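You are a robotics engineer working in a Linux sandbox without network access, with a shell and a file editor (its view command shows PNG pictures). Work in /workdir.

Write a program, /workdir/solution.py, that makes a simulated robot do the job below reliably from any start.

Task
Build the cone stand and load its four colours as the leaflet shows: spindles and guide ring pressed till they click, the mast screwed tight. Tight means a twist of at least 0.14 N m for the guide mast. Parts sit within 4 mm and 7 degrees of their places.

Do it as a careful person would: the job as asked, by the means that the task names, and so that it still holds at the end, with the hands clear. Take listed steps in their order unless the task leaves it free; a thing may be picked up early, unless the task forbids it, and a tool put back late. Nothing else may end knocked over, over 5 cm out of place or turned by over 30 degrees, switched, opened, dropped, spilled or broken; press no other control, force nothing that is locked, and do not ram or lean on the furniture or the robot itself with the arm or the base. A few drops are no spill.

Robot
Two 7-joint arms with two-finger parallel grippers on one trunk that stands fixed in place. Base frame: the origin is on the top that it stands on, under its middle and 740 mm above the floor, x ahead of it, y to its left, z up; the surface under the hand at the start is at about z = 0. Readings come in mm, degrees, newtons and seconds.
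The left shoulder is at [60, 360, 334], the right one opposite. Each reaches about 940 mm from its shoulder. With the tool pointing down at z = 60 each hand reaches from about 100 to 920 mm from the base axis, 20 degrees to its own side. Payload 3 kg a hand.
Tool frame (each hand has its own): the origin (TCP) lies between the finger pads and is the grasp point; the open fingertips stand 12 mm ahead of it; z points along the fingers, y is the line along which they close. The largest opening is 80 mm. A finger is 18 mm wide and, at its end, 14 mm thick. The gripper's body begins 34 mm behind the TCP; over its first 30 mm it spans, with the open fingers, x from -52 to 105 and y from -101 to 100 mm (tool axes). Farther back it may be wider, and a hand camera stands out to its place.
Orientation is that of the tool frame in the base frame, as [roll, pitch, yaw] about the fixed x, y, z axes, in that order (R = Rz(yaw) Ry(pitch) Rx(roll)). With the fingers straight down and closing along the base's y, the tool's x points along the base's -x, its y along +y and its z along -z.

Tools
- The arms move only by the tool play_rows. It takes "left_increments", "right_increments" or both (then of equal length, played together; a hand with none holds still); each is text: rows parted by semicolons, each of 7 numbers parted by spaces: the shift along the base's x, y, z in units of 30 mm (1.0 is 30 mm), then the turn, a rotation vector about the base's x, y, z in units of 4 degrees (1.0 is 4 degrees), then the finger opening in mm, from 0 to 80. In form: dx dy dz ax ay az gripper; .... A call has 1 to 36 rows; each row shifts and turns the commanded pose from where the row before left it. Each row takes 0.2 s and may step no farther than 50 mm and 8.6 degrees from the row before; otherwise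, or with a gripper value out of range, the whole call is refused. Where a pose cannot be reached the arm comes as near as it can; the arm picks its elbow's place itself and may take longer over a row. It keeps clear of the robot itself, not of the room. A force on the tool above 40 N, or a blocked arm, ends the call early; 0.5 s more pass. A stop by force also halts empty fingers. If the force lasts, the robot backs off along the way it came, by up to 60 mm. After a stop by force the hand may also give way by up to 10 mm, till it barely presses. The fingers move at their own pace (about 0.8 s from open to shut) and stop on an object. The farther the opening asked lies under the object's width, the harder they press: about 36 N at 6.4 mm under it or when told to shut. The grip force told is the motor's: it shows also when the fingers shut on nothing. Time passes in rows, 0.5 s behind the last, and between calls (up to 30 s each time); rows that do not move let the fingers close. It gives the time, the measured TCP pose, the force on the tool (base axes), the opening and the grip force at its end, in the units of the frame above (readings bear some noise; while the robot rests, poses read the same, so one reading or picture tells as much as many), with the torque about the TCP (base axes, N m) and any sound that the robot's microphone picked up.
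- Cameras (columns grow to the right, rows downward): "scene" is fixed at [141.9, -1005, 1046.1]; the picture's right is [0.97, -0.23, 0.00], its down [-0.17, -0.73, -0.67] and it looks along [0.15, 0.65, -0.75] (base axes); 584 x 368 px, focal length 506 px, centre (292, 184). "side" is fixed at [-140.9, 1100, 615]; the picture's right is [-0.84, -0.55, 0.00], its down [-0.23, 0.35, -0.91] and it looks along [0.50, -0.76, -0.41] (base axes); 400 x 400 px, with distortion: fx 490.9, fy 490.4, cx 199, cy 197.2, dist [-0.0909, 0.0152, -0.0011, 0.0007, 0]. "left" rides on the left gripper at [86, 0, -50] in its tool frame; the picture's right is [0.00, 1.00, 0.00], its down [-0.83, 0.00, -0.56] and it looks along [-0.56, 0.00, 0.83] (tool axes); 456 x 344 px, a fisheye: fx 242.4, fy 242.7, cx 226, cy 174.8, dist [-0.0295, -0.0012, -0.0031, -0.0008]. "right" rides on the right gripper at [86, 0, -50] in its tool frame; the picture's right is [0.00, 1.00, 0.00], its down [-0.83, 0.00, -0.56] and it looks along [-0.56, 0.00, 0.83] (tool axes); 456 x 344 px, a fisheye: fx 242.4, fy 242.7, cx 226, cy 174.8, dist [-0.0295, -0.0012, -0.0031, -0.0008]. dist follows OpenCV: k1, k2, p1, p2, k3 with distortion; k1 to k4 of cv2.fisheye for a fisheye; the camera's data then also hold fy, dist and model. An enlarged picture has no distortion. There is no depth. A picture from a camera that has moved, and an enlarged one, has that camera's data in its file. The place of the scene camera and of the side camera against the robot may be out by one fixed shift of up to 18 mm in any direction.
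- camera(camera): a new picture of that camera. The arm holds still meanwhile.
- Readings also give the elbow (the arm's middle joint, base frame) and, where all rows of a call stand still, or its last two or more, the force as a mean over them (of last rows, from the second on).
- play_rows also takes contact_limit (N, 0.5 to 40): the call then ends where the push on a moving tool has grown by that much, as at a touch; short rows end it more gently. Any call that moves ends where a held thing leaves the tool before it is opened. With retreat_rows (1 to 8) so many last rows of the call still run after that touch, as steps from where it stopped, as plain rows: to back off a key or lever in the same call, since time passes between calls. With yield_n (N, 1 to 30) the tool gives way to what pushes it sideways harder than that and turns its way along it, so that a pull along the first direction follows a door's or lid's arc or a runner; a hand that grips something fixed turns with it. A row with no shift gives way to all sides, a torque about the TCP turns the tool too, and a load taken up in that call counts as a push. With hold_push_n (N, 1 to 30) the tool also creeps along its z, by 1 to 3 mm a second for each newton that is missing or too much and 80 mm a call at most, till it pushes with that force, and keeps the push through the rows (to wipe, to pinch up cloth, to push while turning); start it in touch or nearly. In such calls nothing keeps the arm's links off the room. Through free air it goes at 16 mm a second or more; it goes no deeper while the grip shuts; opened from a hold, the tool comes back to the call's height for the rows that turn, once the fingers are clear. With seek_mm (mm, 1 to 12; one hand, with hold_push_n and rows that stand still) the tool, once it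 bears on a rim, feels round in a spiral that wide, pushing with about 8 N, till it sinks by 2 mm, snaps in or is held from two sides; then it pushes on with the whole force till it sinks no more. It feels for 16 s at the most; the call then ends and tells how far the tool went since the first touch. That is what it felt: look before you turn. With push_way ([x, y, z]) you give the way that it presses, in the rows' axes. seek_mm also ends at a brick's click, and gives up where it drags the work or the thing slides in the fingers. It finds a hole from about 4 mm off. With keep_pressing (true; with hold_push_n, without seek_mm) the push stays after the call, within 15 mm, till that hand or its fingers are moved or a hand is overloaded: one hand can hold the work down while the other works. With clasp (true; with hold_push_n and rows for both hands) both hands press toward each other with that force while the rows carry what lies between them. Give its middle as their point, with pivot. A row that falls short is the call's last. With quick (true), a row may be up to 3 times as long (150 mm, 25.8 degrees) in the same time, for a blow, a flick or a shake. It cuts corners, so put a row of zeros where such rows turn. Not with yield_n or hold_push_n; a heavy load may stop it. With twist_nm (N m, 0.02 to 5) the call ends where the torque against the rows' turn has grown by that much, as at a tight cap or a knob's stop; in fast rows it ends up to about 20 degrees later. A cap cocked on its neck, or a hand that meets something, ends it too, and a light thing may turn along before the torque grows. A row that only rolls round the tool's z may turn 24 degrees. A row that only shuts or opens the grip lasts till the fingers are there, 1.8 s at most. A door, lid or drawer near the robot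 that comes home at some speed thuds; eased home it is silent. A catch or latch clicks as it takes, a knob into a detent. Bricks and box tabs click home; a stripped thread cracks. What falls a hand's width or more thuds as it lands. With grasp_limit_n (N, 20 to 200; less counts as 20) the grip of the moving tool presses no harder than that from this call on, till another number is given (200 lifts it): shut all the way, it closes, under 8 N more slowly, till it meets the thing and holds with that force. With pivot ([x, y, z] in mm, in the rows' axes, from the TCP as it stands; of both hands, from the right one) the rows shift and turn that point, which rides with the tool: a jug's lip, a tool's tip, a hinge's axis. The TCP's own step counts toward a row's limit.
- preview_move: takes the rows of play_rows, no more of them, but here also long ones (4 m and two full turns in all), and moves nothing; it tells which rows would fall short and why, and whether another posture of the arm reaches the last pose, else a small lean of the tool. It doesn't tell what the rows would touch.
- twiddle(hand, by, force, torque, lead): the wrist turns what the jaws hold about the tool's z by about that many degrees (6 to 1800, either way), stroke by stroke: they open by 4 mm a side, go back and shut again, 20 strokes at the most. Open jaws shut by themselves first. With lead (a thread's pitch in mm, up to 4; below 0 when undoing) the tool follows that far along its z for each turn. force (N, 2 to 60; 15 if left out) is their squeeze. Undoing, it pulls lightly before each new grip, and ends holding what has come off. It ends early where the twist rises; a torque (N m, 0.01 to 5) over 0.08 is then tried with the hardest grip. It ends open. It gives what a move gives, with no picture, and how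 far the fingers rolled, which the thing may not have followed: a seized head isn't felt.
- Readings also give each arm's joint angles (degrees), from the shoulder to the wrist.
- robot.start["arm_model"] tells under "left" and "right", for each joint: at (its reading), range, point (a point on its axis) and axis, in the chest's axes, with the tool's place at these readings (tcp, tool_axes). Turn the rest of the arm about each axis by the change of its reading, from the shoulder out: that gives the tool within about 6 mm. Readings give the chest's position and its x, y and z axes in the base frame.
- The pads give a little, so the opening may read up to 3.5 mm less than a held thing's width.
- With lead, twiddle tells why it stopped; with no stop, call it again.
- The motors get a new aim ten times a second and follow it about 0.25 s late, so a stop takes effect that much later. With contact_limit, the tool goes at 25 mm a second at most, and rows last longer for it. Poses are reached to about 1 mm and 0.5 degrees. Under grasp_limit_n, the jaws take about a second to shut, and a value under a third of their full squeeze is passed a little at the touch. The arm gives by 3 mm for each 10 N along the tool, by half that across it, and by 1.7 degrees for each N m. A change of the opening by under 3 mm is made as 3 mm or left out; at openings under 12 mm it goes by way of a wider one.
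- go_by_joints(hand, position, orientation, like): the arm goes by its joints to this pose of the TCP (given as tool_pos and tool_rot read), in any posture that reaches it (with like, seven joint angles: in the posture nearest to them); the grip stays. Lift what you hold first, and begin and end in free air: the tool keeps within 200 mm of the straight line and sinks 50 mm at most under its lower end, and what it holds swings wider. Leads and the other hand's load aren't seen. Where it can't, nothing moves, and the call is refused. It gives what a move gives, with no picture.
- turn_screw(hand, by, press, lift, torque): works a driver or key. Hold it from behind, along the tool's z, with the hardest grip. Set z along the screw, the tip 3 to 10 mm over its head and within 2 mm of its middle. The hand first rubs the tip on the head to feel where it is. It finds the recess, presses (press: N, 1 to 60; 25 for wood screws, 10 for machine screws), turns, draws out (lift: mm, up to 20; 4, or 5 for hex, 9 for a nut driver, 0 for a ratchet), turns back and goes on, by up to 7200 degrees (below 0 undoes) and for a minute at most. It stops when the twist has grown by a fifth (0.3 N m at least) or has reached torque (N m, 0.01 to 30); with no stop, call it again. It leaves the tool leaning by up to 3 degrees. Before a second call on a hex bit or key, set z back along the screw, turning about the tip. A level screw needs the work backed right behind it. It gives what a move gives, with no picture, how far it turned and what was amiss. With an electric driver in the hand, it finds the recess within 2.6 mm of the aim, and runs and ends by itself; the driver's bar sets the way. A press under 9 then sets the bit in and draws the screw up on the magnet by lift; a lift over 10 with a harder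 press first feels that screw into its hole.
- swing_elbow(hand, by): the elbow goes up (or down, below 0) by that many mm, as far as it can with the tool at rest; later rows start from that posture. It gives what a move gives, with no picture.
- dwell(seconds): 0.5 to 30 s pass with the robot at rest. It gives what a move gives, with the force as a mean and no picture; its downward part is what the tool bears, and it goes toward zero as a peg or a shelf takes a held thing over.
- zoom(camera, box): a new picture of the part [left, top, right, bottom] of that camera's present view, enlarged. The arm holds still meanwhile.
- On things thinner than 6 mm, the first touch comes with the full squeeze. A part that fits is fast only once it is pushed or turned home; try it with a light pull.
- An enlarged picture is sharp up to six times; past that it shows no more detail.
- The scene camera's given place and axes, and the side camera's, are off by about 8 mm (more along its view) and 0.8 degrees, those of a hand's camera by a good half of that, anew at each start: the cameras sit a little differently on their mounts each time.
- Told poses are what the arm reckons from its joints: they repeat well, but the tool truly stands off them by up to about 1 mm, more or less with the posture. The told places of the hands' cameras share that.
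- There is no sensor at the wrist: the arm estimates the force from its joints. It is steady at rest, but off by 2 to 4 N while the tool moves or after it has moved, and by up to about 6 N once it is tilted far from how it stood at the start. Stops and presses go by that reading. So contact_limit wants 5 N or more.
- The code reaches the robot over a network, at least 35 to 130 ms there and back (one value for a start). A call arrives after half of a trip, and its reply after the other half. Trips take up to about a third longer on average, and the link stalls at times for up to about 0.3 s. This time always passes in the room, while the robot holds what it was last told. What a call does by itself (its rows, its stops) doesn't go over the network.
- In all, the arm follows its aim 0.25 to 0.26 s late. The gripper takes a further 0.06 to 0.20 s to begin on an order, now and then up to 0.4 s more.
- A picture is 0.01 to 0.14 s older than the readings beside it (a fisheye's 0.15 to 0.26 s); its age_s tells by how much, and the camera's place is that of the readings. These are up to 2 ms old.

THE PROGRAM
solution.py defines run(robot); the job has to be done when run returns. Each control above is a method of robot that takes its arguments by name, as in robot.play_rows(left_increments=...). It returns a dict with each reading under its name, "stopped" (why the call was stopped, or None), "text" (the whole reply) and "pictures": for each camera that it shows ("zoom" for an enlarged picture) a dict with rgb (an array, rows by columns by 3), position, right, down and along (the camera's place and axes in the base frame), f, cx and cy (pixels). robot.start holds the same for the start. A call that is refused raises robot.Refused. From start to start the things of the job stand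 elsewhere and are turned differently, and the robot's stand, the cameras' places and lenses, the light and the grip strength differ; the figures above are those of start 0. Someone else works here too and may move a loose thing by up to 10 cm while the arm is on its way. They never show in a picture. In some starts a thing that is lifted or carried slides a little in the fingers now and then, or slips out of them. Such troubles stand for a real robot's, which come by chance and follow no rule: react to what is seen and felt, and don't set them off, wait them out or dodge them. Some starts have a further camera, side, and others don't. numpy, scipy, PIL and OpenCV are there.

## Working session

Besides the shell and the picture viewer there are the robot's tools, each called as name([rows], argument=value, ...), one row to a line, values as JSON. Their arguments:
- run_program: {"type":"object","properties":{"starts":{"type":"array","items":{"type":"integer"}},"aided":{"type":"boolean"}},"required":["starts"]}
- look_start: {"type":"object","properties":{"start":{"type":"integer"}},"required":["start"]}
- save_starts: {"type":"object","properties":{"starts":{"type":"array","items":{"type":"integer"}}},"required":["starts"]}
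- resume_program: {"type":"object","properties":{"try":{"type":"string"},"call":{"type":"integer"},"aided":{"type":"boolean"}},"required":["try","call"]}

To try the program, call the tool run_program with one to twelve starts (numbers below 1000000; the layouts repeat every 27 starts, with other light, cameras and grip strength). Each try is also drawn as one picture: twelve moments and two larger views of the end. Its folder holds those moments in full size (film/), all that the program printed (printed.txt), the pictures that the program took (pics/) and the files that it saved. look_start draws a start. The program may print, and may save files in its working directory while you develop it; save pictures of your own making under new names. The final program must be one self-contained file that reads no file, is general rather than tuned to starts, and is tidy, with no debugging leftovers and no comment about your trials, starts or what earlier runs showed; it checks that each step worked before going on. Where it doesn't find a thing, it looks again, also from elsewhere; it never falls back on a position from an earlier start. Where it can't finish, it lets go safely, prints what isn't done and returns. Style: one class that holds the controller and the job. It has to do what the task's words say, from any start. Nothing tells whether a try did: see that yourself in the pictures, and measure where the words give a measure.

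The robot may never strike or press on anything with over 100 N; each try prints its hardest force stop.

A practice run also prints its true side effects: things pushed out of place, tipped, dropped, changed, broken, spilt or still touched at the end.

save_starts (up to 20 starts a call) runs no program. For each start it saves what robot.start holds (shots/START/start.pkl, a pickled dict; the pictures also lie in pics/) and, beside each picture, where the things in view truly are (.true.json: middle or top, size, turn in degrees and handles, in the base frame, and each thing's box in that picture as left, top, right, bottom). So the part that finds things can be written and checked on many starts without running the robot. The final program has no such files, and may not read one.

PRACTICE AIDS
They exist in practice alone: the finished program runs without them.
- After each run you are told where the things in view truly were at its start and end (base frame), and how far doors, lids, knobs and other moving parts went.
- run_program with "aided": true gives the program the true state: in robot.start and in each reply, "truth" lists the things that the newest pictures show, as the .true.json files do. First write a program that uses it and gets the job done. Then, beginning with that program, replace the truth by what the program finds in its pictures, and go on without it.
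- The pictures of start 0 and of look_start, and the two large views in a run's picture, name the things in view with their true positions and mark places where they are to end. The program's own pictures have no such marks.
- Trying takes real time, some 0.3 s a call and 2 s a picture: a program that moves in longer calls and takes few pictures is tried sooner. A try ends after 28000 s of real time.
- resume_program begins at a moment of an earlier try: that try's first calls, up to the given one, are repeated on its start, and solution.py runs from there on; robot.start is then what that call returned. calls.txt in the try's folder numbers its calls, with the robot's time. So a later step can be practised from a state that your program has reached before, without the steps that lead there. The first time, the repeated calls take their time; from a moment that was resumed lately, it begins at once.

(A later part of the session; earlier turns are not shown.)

```bash
cd /workdir; ls -la src dev; wc -l src/*.py; cat src/00_head.py src/10_arm.py
```

```text
dev:
total 10076
drwxr-xr-x 3 agent agent    4096 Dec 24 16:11 .
drwxr-xr-x 9 agent agent    4096 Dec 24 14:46 ..
-rw-r--r-- 1 agent agent  887340 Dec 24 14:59 a.png
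-rw-r--r-- 1 agent agent    1438 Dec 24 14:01 am.py
-rw-r--r-- 1 agent agent  858371 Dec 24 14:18 b.png
-rw-r--r-- 1 agent agent     715 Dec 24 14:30 col.py
-rw-r--r-- 1 agent agent    1124 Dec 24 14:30 col2.py
-rw-r--r-- 1 agent agent    3731 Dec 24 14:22 collect_body.py
-rw-r--r-- 1 agent agent    1183 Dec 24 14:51 exp1.py
-rw-r--r-- 1 agent agent    1592 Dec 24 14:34 exp_body.py
-rw-r--r-- 1 agent agent    1620 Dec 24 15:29 exp_pad.py
-rw-r--r-- 1 agent agent    1660 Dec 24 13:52 geo.py
-rw-r--r-- 1 agent agent    4647 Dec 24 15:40 hooks.py
-rw-r--r-- 1 agent agent    1493 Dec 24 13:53 kin.py
-rw-r--r-- 1 agent agent     356 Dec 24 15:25 lg.sh
-rw-r--r-- 1 agent agent    4923 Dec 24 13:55 lib0.py
-rw-r--r-- 1 agent agent 2589725 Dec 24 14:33 m0.png
-rw-r--r-- 1 agent agent 2931774 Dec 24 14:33 m1.png
-rw-r--r-- 1 agent agent 2894657 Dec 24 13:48 m2.png
-rw-r--r-- 1 agent agent     101 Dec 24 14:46 mk.sh
-rw-r--r-- 1 agent agent     812 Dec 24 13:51 mont.py
-rw-r--r-- 1 agent agent    2014 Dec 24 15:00 off.py
-rw-r--r-- 1 agent agent     821 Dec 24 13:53 reach.py
drwxr-xr-x 2 agent agent    4096 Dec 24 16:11 src_v1
-rw-r--r-- 1 agent agent     578 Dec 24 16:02 sv.py
-rw-r--r-- 1 agent agent    2043 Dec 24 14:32 t1.py
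-rw-r--r-- 1 agent agent    1853 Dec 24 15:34 t10.py
-rw-r--r-- 1 agent agent    1142 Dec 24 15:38 t11.py
-rw-r--r-- 1 agent agent     963 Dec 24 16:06 t12.py
-rw-r--r-- 1 agent agent    2089 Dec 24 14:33 t2.py
-rw-r--r-- 1 agent agent    1774 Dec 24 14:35 t3.py
-rw-r--r-- 1 agent agent     290 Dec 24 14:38 t4.py
-rw-r--r-- 1 agent agent    1710 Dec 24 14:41 t5.py
-rw-r--r-- 1 agent agent     643 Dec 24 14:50 t6.py
-rw-r--r-- 1 agent agent     780 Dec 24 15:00 t7.py
-rw-r--r-- 1 agent agent    1008 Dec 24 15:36 t8.py
-rw-r--r-- 1 agent agent    2056 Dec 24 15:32 t9.py
-rw-r--r-- 1 agent agent     758 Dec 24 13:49 tab.py
-rw-r--r-- 1 agent agent     394 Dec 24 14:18 tr.py

src:
total 104
drwxr-xr-x 2 agent agent  4096 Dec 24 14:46 .
drwxr-xr-x 9 agent agent  4096 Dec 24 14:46 ..
-rw-r--r-- 1 agent agent  6496 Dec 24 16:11 00_head.py
-rw-r--r-- 1 agent agent 12624 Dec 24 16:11 10_arm.py
-rw-r--r-- 1 agent agent 11337 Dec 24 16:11 20_move.py
-rw-r--r-- 1 agent agent 17198 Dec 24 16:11 30_see.py
-rw-r--r-- 1 agent agent 15046 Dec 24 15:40 40_find.py
-rw-r--r-- 1 agent agent  5854 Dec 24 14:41 50_plan.py
-rw-r--r-- 1 agent agent 15386 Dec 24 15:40 60_job.py
  123 src/00_head.py
  232 src/10_arm.py
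  223 src/20_move.py
  288 src/30_see.py
  262 src/40_find.py
  102 src/50_plan.py
  301 src/60_job.py
 1531 total
"""Builds the cone stand of the leaflet: mast, spindles, felt pads, cones, guide ring.

Lengths are in mm, angles in degrees. A hand pose is [x, y, z, heading, lean]: the heading is the
bearing of the hand's camera side, and a lean above 0 swings the fingers toward that side.
A slab (table, base plate, pin block, leaflet) lies at [x, y, yaw].
"""
import itertools
from types import SimpleNamespace

import cv2
import numpy as np
from scipy.optimize import least_squares
from scipy.spatial.transform import Rotation

HANDS = ("right", "left")
UP = np.array([0.0, 0.0, 1.0])
TABLE = ((0.0, 820.0), (-680.0, 680.0))

# The base plate and the block that holds the loose pins; the plate's x points away from its front.
CORNERS = ((50.0, 50.0), (50.0, -50.0), (-50.0, 50.0), (-50.0, -50.0))
SLABS = {
    "plate": dict(half=(95.0, 95.0), top=15.0, holes=((0.0, 0.0), *CORNERS)),
    "block": dict(half=(125.0, 30.0), top=20.0, holes=tuple((x, 0.0) for x in (-100.0, -50.0, 0.0, 50.0, 100.0)))}
HOLE_RADIUS = 4.2

# The leaflet, and its panel that shows the loaded stand from above.
SHEET_WIDTH, SHEET_LENGTH, SHEET_SLANT = 420.0, 297.0, 27.5
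PANEL_MIDDLE, PANEL_HALF, PANEL_SCALE = np.array([151.0, 67.0]), 45.5, 0.48

# The round parts. Heights are taken along a part's axis from its foot.
#   outline, rims, skin: (radius, height) of its shape, of the circles that show, and of circles on its colour
#   patch: radius or half sides of its coloured patch; sure: the fit that tells it; frame: the radius of a close look
#   grips: heights to hold it at, the first for when it stands; opening, squeeze: the fingers round it and on it
#   entry, home: where its foot meets its seat on the stand and where it ends
#   tilts: how it may come to rest; lying: the height of its foot and its tilt when it lies on its side
ANY_TILT = (0, 20, 40, 55, 68, 80, 90, 98, 110)
PARTS = {
    "mast": dict(
        outline=[(3.9, 0), (3.9, 11), (9, 11), (9, 14), (5, 14), (5, 137), (12, 137), (12, 161), (4, 161), (4, 170.5),
                 (3, 172)],
        rims=[(9, 14), (12, 137), (12, 161), (4, 161), (3, 172)], skin=[(12, 143), (12, 155)],
        patch=12, sure=0.5, frame=100, grips=(148, 118, 85), opening=46, squeeze=0, entry=15, home=4,
        tilts=(0, 40, 55, 68, 76, 83, 89, 95, 102), lying=(8.8, 88.7)),
    "spindle": dict(
        outline=[(3.9, 0), (3.9, 10), (8.5, 10), (8.5, 11.5), (7, 13), (7, 75), (4, 84)],
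        rims=[(8.5, 10), (4, 84)], skin=[(7, 25), (7, 45), (7, 65)],
        patch=(37, 7), sure=0.45, frame=52, grips=(56, 66, 42, 24), opening=36, squeeze=0, entry=15, home=5,
        tilts=ANY_TILT, lying=(8.7, 91.3)),
    "pad": dict(
        outline=[(28, 0), (28, 9)], rims=[(28, 0), (28, 9), (9, 9)], skin=[(14, 9), (23, 9)],
        patch=27, sure=0.6, frame=48, grips=(4.5,), opening=74, squeeze=52.5, entry=89, home=15,
        tilts=(0, 15, 30, 45), lying=None),
    "cone": dict(
        outline=[(28, 0), (28, 3), (21, 4), (21, 12), (26.3, 12), (19, 88), (12, 92), (12, 100)],
        rims=[(28, 3), (26.3, 12), (19, 88), (12, 92), (12, 100), (8, 100)], skin=[(24.5, 30), (22.5, 50), (20.5, 72)],
        patch=24, sure=0.58, frame=72, grips=(76, 55, 32), opening=66, squeeze=0, entry=89, home=24,
        tilts=ANY_TILT, lying=(27.9, 95.9)),
    "ring": dict(
        outline=[(11, 0), (11, 24), (9.5, 26)], rims=[(11, 0), (11, 24), (9.5, 26)], skin=[(11, 20), (6, 26)],
        patch=12, sure=0.42, frame=85, grips=(17,), opening=44, squeeze=0, entry=176, home=165,
        tilts=(0, 10, 20, 32, 45, 60), lying=None)}
PIN_IN_BLOCK = {"mast": 9.0, "spindle": 10.0}
HOOP_RADIUS, HOOP_HEIGHT, HOOP_WIRE, EYE_CIRCLE, EYE_TOP = 68.2, 2.7, 2.0, 65.0, 6.5
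PAD_RELEASE, PAD_GRIP = 60.0, 0.6
MAST_TWIST, MAST_PITCH = 0.3, 1.25

# Colours beside the white table: hue, its slack, and the ramps (0, 1, 1, 0) of saturation and brightness.
VIVID, ANY = (0.25, 0.45, 2, 3), (0.1, 0.2, 20, 30)
TINTS = {
    "red": (357, 16, VIVID, ANY), "yellow": (46, 16, VIVID, ANY), "green": (130, 36, VIVID, ANY),
    "blue": (224, 22, VIVID, ANY), "orange": (21, 16, (0.4, 0.55, 2, 3), (0.5, 0.7, 20, 30)),
    "teal": (190, 34, (0.08, 0.17, 0.5, 0.6), (0.05, 0.1, 0.62, 0.8)),
    "brown": (22, 24, (0.12, 0.25, 0.6, 0.7), (0.05, 0.1, 0.55, 0.7)),
    "felt": (0, 400, (-2, -1, 0.13, 0.2), (0.28, 0.4, 0.6, 1.05)),
    "black": (0, 400, (-2, -1, 0.17, 0.27), (-2, -1, 0.3, 0.5))}
COLOURS = ("red", "yellow", "green", "blue")
GOOD_FIT = 0.5

# The hand as boxes in the tool frame (low corner, high corner), without the fingers.
HAND_BOXES = np.array([
    [[-21, -102, -100], [21, 102, -34]],
    [[-52, -19, -84], [-20, 19, -42]],
    [[72, -18, -86], [110, 18, -44]],
    [[20, -6, -98], [85, 6, -62]],
    [[-24, -95, -160], [24, 95, -100]]], float)
PINCH = np.array([0.0, 0.0, 3.5])
CARRY_FLOOR, SLIDE_ROOM = 120.0, 18.0
MAX_ROWS = 36


class ConeStand:
    """The controller of both arms and their cameras, and the job itself."""

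    class Trouble(Exception):
        """A step did not work out; it may be tried again."""

    class Stuck(Exception):
        """The job cannot go on."""

    def __init__(self, robot):
        self.robot = robot
        self.state = dict(robot.start)
        self.settled = True
        self.arms = {hand: self.describe_arm(hand) for hand in HANDS}
        self.slabs = {"table": np.zeros(3), "plate": None, "block": None, "sheet": None}
        self.things = ([self.new_thing("mast", "guide mast", "black")]
                       + [self.new_thing("spindle", "spindle", "black") for _ in CORNERS]
                       + [self.new_thing("pad", "felt pad", "felt") for _ in CORNERS]
                       + [self.new_thing("cone", colour + " cone", colour) for colour in COLOURS]
                       + [self.new_thing("ring", "guide ring", "orange")])
        self.colour_plan = None

    @staticmethod
    def new_thing(kind, name, tint):
        """A part: where it is (foot, axis, a spoke's way), the place that it is in, and the one it is meant for."""
        return SimpleNamespace(kind=kind, name=name, tint=tint, foot=None, axis=UP, spoke=np.array([1.0, 0, 0]),
                               place=None, goal=None, fast=False, done=False, failed=[])

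    @staticmethod
    def new_place(slab, point, entry, home, tilt=0.0):
        """A place for a part: a point on a slab, the heights of the foot as it enters and as it rests, its tilt."""
        return SimpleNamespace(slab=slab, point=tuple(point), entry=entry, home=home, tilt=tilt)

    def frame_along(self, axis):
        first = self.unit(np.cross([0, 1, 0] if abs(axis[1]) < 0.8 else [1, 0, 0], axis))
        return np.array([first, np.cross(axis, first), axis]).T

    @staticmethod
    def tilt(axis):
        return float(np.degrees(np.arccos(np.clip(axis[2], -1, 1))))

    @staticmethod
    def apart(first, second):
        """The level distance between two points."""
        return float(np.hypot(first[0] - second[0], first[1] - second[1]))

    @staticmethod
    def among(thing, things):
        return any(thing is one for one in things)

    def on(self, slab, point, height):
        """A point given in a slab's frame."""
        return np.array([slab[0], slab[1], height]) + self.yawed(slab[2])[:, :2] @ np.asarray(point, float)

    def at(self, place, height):
        return self.on(self.slabs[place.slab], place.point, height)

    def on_sheet(self, sheet, right, up):
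        """A point of the leaflet, given from the middle of its lower edge."""
        slant = np.radians(SHEET_SLANT)
        return self.on(sheet, (up * np.sin(slant), -right), up * np.cos(slant))

    # ------------------------------------------------------------------ readings and kinematics

    def call(self, name, **arguments):
        reply = getattr(self.robot, name)(**arguments)
        self.state.update({key: value for key, value in reply.items() if key != "pictures"})
        self.settled = name in ("camera", "zoom", "dwell")
        return reply

    def measured(self, hand):
        """The tool's place and axes as read."""
        turn = Rotation.from_euler("xyz", self.state[hand + "_tool_rot"], degrees=True)
        return np.array(self.state[hand + "_tool_pos"], float), turn.as_matrix()

    def pose(self, hand):
        place, turn = self.measured(hand)
        heading = self.bearing(turn[:, 1]) + 90
        lean = np.degrees(np.arctan2(turn[2, 0], -turn[2, 2]))
        return np.array([*place, heading, lean])

    def joints(self, hand):
        return np.array(self.state[hand + "_joint angles"], float)

    def describe_arm(self, hand):
        model, chest = self.state["arm_model"][hand], np.array(self.state["chest position"])
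        axis = self.unit(np.array(model["axis"], float))
        cross = np.array([np.cross(np.eye(3), a) for a in axis])
        place, turn = self.measured(hand)
        picture = self.state["pictures"][hand]
        view = np.array([picture["right"], picture["down"], picture["along"]]).T
        return SimpleNamespace(
            at=np.array(model["at"]), limits=np.array(model["range"]), point=np.array(model["point"]) + chest,
            axis=axis, cross=cross, cross2=cross @ cross, tcp=np.array(model["tcp"]) + chest,
            tool=Rotation.from_matrix(np.array(model["tool_axes"]).T).as_matrix(), side=np.sign(axis[0, 2]),
            foot=(np.array(model["point"][0]) + chest) * [1, 1, 0], aim=(place, turn), opening=80.0,
            held=None, facing=None, lens=picture, mount=(turn.T @ (picture["position"] - place), turn.T @ view),
            camera_error=np.zeros(6), white=None, exposure=1.0)

    def forward(self, hand, angles):
        """The tool's place and axes, and a point and the direction of each joint's axis."""
        arm = self.arms[hand]
        change = np.radians(angles - arm.at)[:, None, None]
        turns = np.eye(3) + np.sin(change) * arm.cross + (1 - np.cos(change)) * arm.cross2
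        turn, shift, points, axes = np.eye(3), np.zeros(3), [], []
        for point, axis, step in zip(arm.point, arm.axis, turns):
            points.append(turn @ point + shift)
            axes.append(turn @ axis)
            turn = turn @ step
            shift = points[-1] - turn @ point
        return turn @ arm.tcp + shift, turn @ arm.tool, np.array(points), np.array(axes)

    def wrist_roll(self, hand, pose):
        """The last joint's angle at a pose, with the arm in an upright plane."""
        arm = self.arms[hand]
        middle = arm.limits[6].mean()
        return middle + self.wrap(arm.side * (self.bearing(pose[:3] - arm.foot) + 180 - pose[3]) - middle)

    def solve(self, hand, pose, seed=None):
        """Joint angles for a pose, near the seed or else with the elbow up; None if there are none."""
        arm, goal = self.arms[hand], self.axes(pose)
        freedom = np.ones(7)
        if seed is None:
            reach = self.apart(pose, arm.foot)
            seed = [arm.side * self.bearing(pose[:3] - arm.foot), reach / 14 - 15, 0, 215 - reach / 5.5, 0, 45,
                    self.wrist_roll(hand, pose)]
            freedom[2] = 0.15
        angles = np.array(seed, float)
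        for _ in range(30):
            place, turn, points, axes = self.forward(hand, angles)
            error = np.r_[(pose[:3] - place) / 300, np.cross(turn.T, goal.T).sum(0) / 2]
            if np.linalg.norm(error) < 2e-3:
                inside = np.all(angles > arm.limits[:, 0] + 2) and np.all(angles < arm.limits[:, 1] - 2)
                return angles if inside and angles[3] > 36 else None
            jacobian = np.vstack([np.cross(axes, place - points).T / 300, axes.T]) * freedom
            step = freedom * (jacobian.T @ np.linalg.solve(jacobian @ jacobian.T + 5e-4 * np.eye(6), error))
            angles = angles + np.degrees(step) * min(1.0, 0.4 / np.abs(step).max())
        return None

    # ------------------------------------------------------------------ clearance

    @staticmethod
    def beads(start, end, radius, gap=None):
        """Spheres (x, y, z, radius) along a line."""
        start, end = np.asarray(start, float), np.asarray(end, float)
        count = int(np.linalg.norm(end - start) / (gap or 0.8 * radius)) + 2
        return np.c_[np.linspace(start, end, count), np.full(count, radius)]

    @staticmethod
    def shape(kind):
        """Spheres that fill a part, in its own frame."""
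        around = np.radians(np.arange(0, 360, 15))
        circle = np.c_[np.cos(around), np.sin(around)]
        if kind == "pad":
            return np.c_[23 * circle, np.full(24, 4.5), np.full(24, 5.5)]
        if kind == "ring":
            rim = np.c_[HOOP_RADIUS * circle, np.full(24, 3.0), np.full(24, 5.0)]
            return np.vstack([rim, [[0, 0, 14, 14]]])
        heights, radii = {
            "cone": ([22, 40, 58, 76, 90], [29, 25, 24, 23, 14]),
            "spindle": (range(6, 80, 6), [7.5] * 13),
            "mast": ([*range(6, 140, 7), 145, 153, 167], [6] * 20 + [13.5, 13.5, 5])}[kind]
        return np.array([[0, 0, z, r] for z, r in zip(heights, radii)], float)

    def placed(self, kind, foot, axis):
        """The spheres of a part that stands on this foot along this axis."""
        spheres = self.shape(kind)
        return np.c_[foot + spheres[:, :3] @ self.frame_along(axis).T, spheres[:, 3]]

    def arm_spheres(self, hand, angles):
        """An arm that stands still, with the room that the robot keeps around itself."""
        place, turn, points, axes = self.forward(hand, angles)
        foot, shoulder, elbow, wrist = self.arms[hand].foot, points[1], points[3], points[5]
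        return np.vstack([
            self.beads(foot + 20 * UP, foot + [-80, 0, 20], 86), self.beads(foot + 70 * UP, shoulder, 72),
            self.beads(shoulder - 70 * axes[1], shoulder + 70 * axes[1], 74),
            self.beads(foot + 210 * UP, shoulder - 65 * axes[1], 70),
            self.beads(shoulder + 65 * axes[1], (shoulder + points[2]) / 2, 70), self.beads(shoulder, points[2], 74),
            self.beads(elbow - 60 * axes[3], elbow + 60 * axes[3], 76), self.beads(elbow, wrist, 80),
            self.beads(points[6], place, 110)])

    def surroundings(self, hand, without=(), other_angles=None):
        """All that the hand must keep off, as spheres: the trunk, the shelf, the other arm and the work."""
        other = self.other(hand)
        return np.vstack([
            self.beads([0, 0, 10], [0, 0, 60], 66), self.beads([-90, 0, 108], [52, 0, 108], 46),
            self.beads([-3, 0, 115], [-200, 0, 1040], 36), self.beads([720, -700, 500], [720, 700, 500], 70),
            self.arm_spheres(other, self.joints(other) if other_angles is None else other_angles),
            self.slab_spheres(), self.standing(without)])

    def slab_spheres(self):
        groups = [np.zeros((0, 4))]
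        for name, shape in SLABS.items():
            (length, width), slab = shape["half"], self.slabs[name]
            for y in np.linspace(12 - width, width - 12, int(width / 7)) if slab is not None else ():
                ends = [self.on(slab, (x, y), shape["top"] - 12) for x in (12 - length, length - 12)]
                groups.append(self.beads(*ends, 12, 14))
        return np.vstack(groups)

    def standing(self, without=()):
        """The spheres of the leaflet and of the parts whose places are known."""
        groups, sheet = [np.zeros((0, 4))], self.slabs["sheet"]
        for up in np.arange(0, SHEET_LENGTH + 5, 20) if sheet is not None else ():
            ends = [self.on_sheet(sheet, right, up) for right in (-SHEET_WIDTH / 2, SHEET_WIDTH / 2)]
            groups.append(self.beads(*ends, 14, 20))
        return np.vstack(groups + [self.placed(thing.kind, thing.foot, thing.axis) for thing in self.things
                                   if thing.foot is not None and not self.among(thing, without)])

    def ground(self, points):
        """The top of the highest slab under any of these points."""
        return max([0.0] + [shape["top"] for name, shape in SLABS.items() if np.any(np.all(
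            np.abs(((points - self.slabs[name]) @ self.yawed(self.slabs[name][2]))[:, :2]) < np.add(shape["half"], 2),
            axis=1))])

    @staticmethod
    def hand_boxes(opening):
        half = opening / 2
        return np.concatenate([HAND_BOXES, [
            [[-9, half, -8], [9, half + 14, 12]], [[-9, -half - 14, -8], [9, -half, 12]],
            [[-11, half, -34], [11, half + 27, -8]], [[-11, -half - 27, -34], [11, -half, -8]]]])

    def clearance(self, hand, angles, pose, spheres, opening, load=None):
        """The least gap between the arm, with its load (spheres in the tool frame), and these spheres."""
        _, _, points, axes = self.forward(hand, angles)
        place, turn, boxes = pose[:3], self.axes(pose), self.hand_boxes(opening)
        middles, halves = boxes.mean(1), (boxes[:, 1] - boxes[:, 0]) / 2
        lowest = place[2] + middles @ turn[2] - halves @ np.abs(turn[2])
        if lowest.min() < 0.5:
            return lowest.min() - 0.5
        gaps = [lowest[:len(HAND_BOXES)].min()]
        own = self.arms[hand].foot
        column = np.vstack([self.beads(own + 20 * UP, points[1], 72),
                            self.beads(points[1] - 70 * axes[1], points[1] + 70 * axes[1], 70)])
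        near = np.vstack([spheres, column])
        near = near[np.linalg.norm(near[:, :3] - place, axis=1) < 260 + near[:, 3]]
        if len(near):
            local = (near[:, :3] - place) @ turn
            outside = np.maximum(np.abs(local[:, None] - middles) - halves, 0)
            gaps.append((np.linalg.norm(outside, axis=2).min(1) - near[:, 3]).min())
            if load is not None:
                apart = np.linalg.norm(local[:, None] - load[:, :3], axis=2) - load[:, 3]
                gaps.append((apart.min(1) - near[:, 3]).min())
        elbow, wrist, sideways = points[3], points[5], axes[5]
        middle = (elbow + wrist) / 2
        links = [(place - 105 * turn[:, 2], place - 140 * turn[:, 2], 34),
                 (place - 145 * turn[:, 2], place - 215 * turn[:, 2], 47), (points[6], wrist, 52),
                 (wrist, wrist + 55 * sideways, 56), (wrist + 70 * sideways, middle + 70 * sideways, 46),
                 (middle, elbow, 64), (elbow - 55 * axes[3], elbow + 55 * axes[3], 62), (points[2], points[1], 62)]
        for start, end, radius in links:
            along = end - start
            share = np.clip((spheres[:, :3] - start) @ along / (along @ along), 0, 1)
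            apart = np.linalg.norm(spheres[:, :3] - start - share[:, None] * along, axis=1)
            gaps += [(apart - spheres[:, 3]).min() - radius, min(start[2], end[2]) - radius]
        return min(gaps)

    def sweep(self, hand, poses, angles, spheres, opening, load=None):
        """The least clearance along these poses and the joint angles at their end (None: out of reach)."""
        least = np.inf
        for pose in poses:
            angles = self.solve(hand, pose, angles)
            if angles is None:
                return -np.inf, None
            least = min(least, self.clearance(hand, angles, pose, spheres, opening, load))
        return least, angles
```

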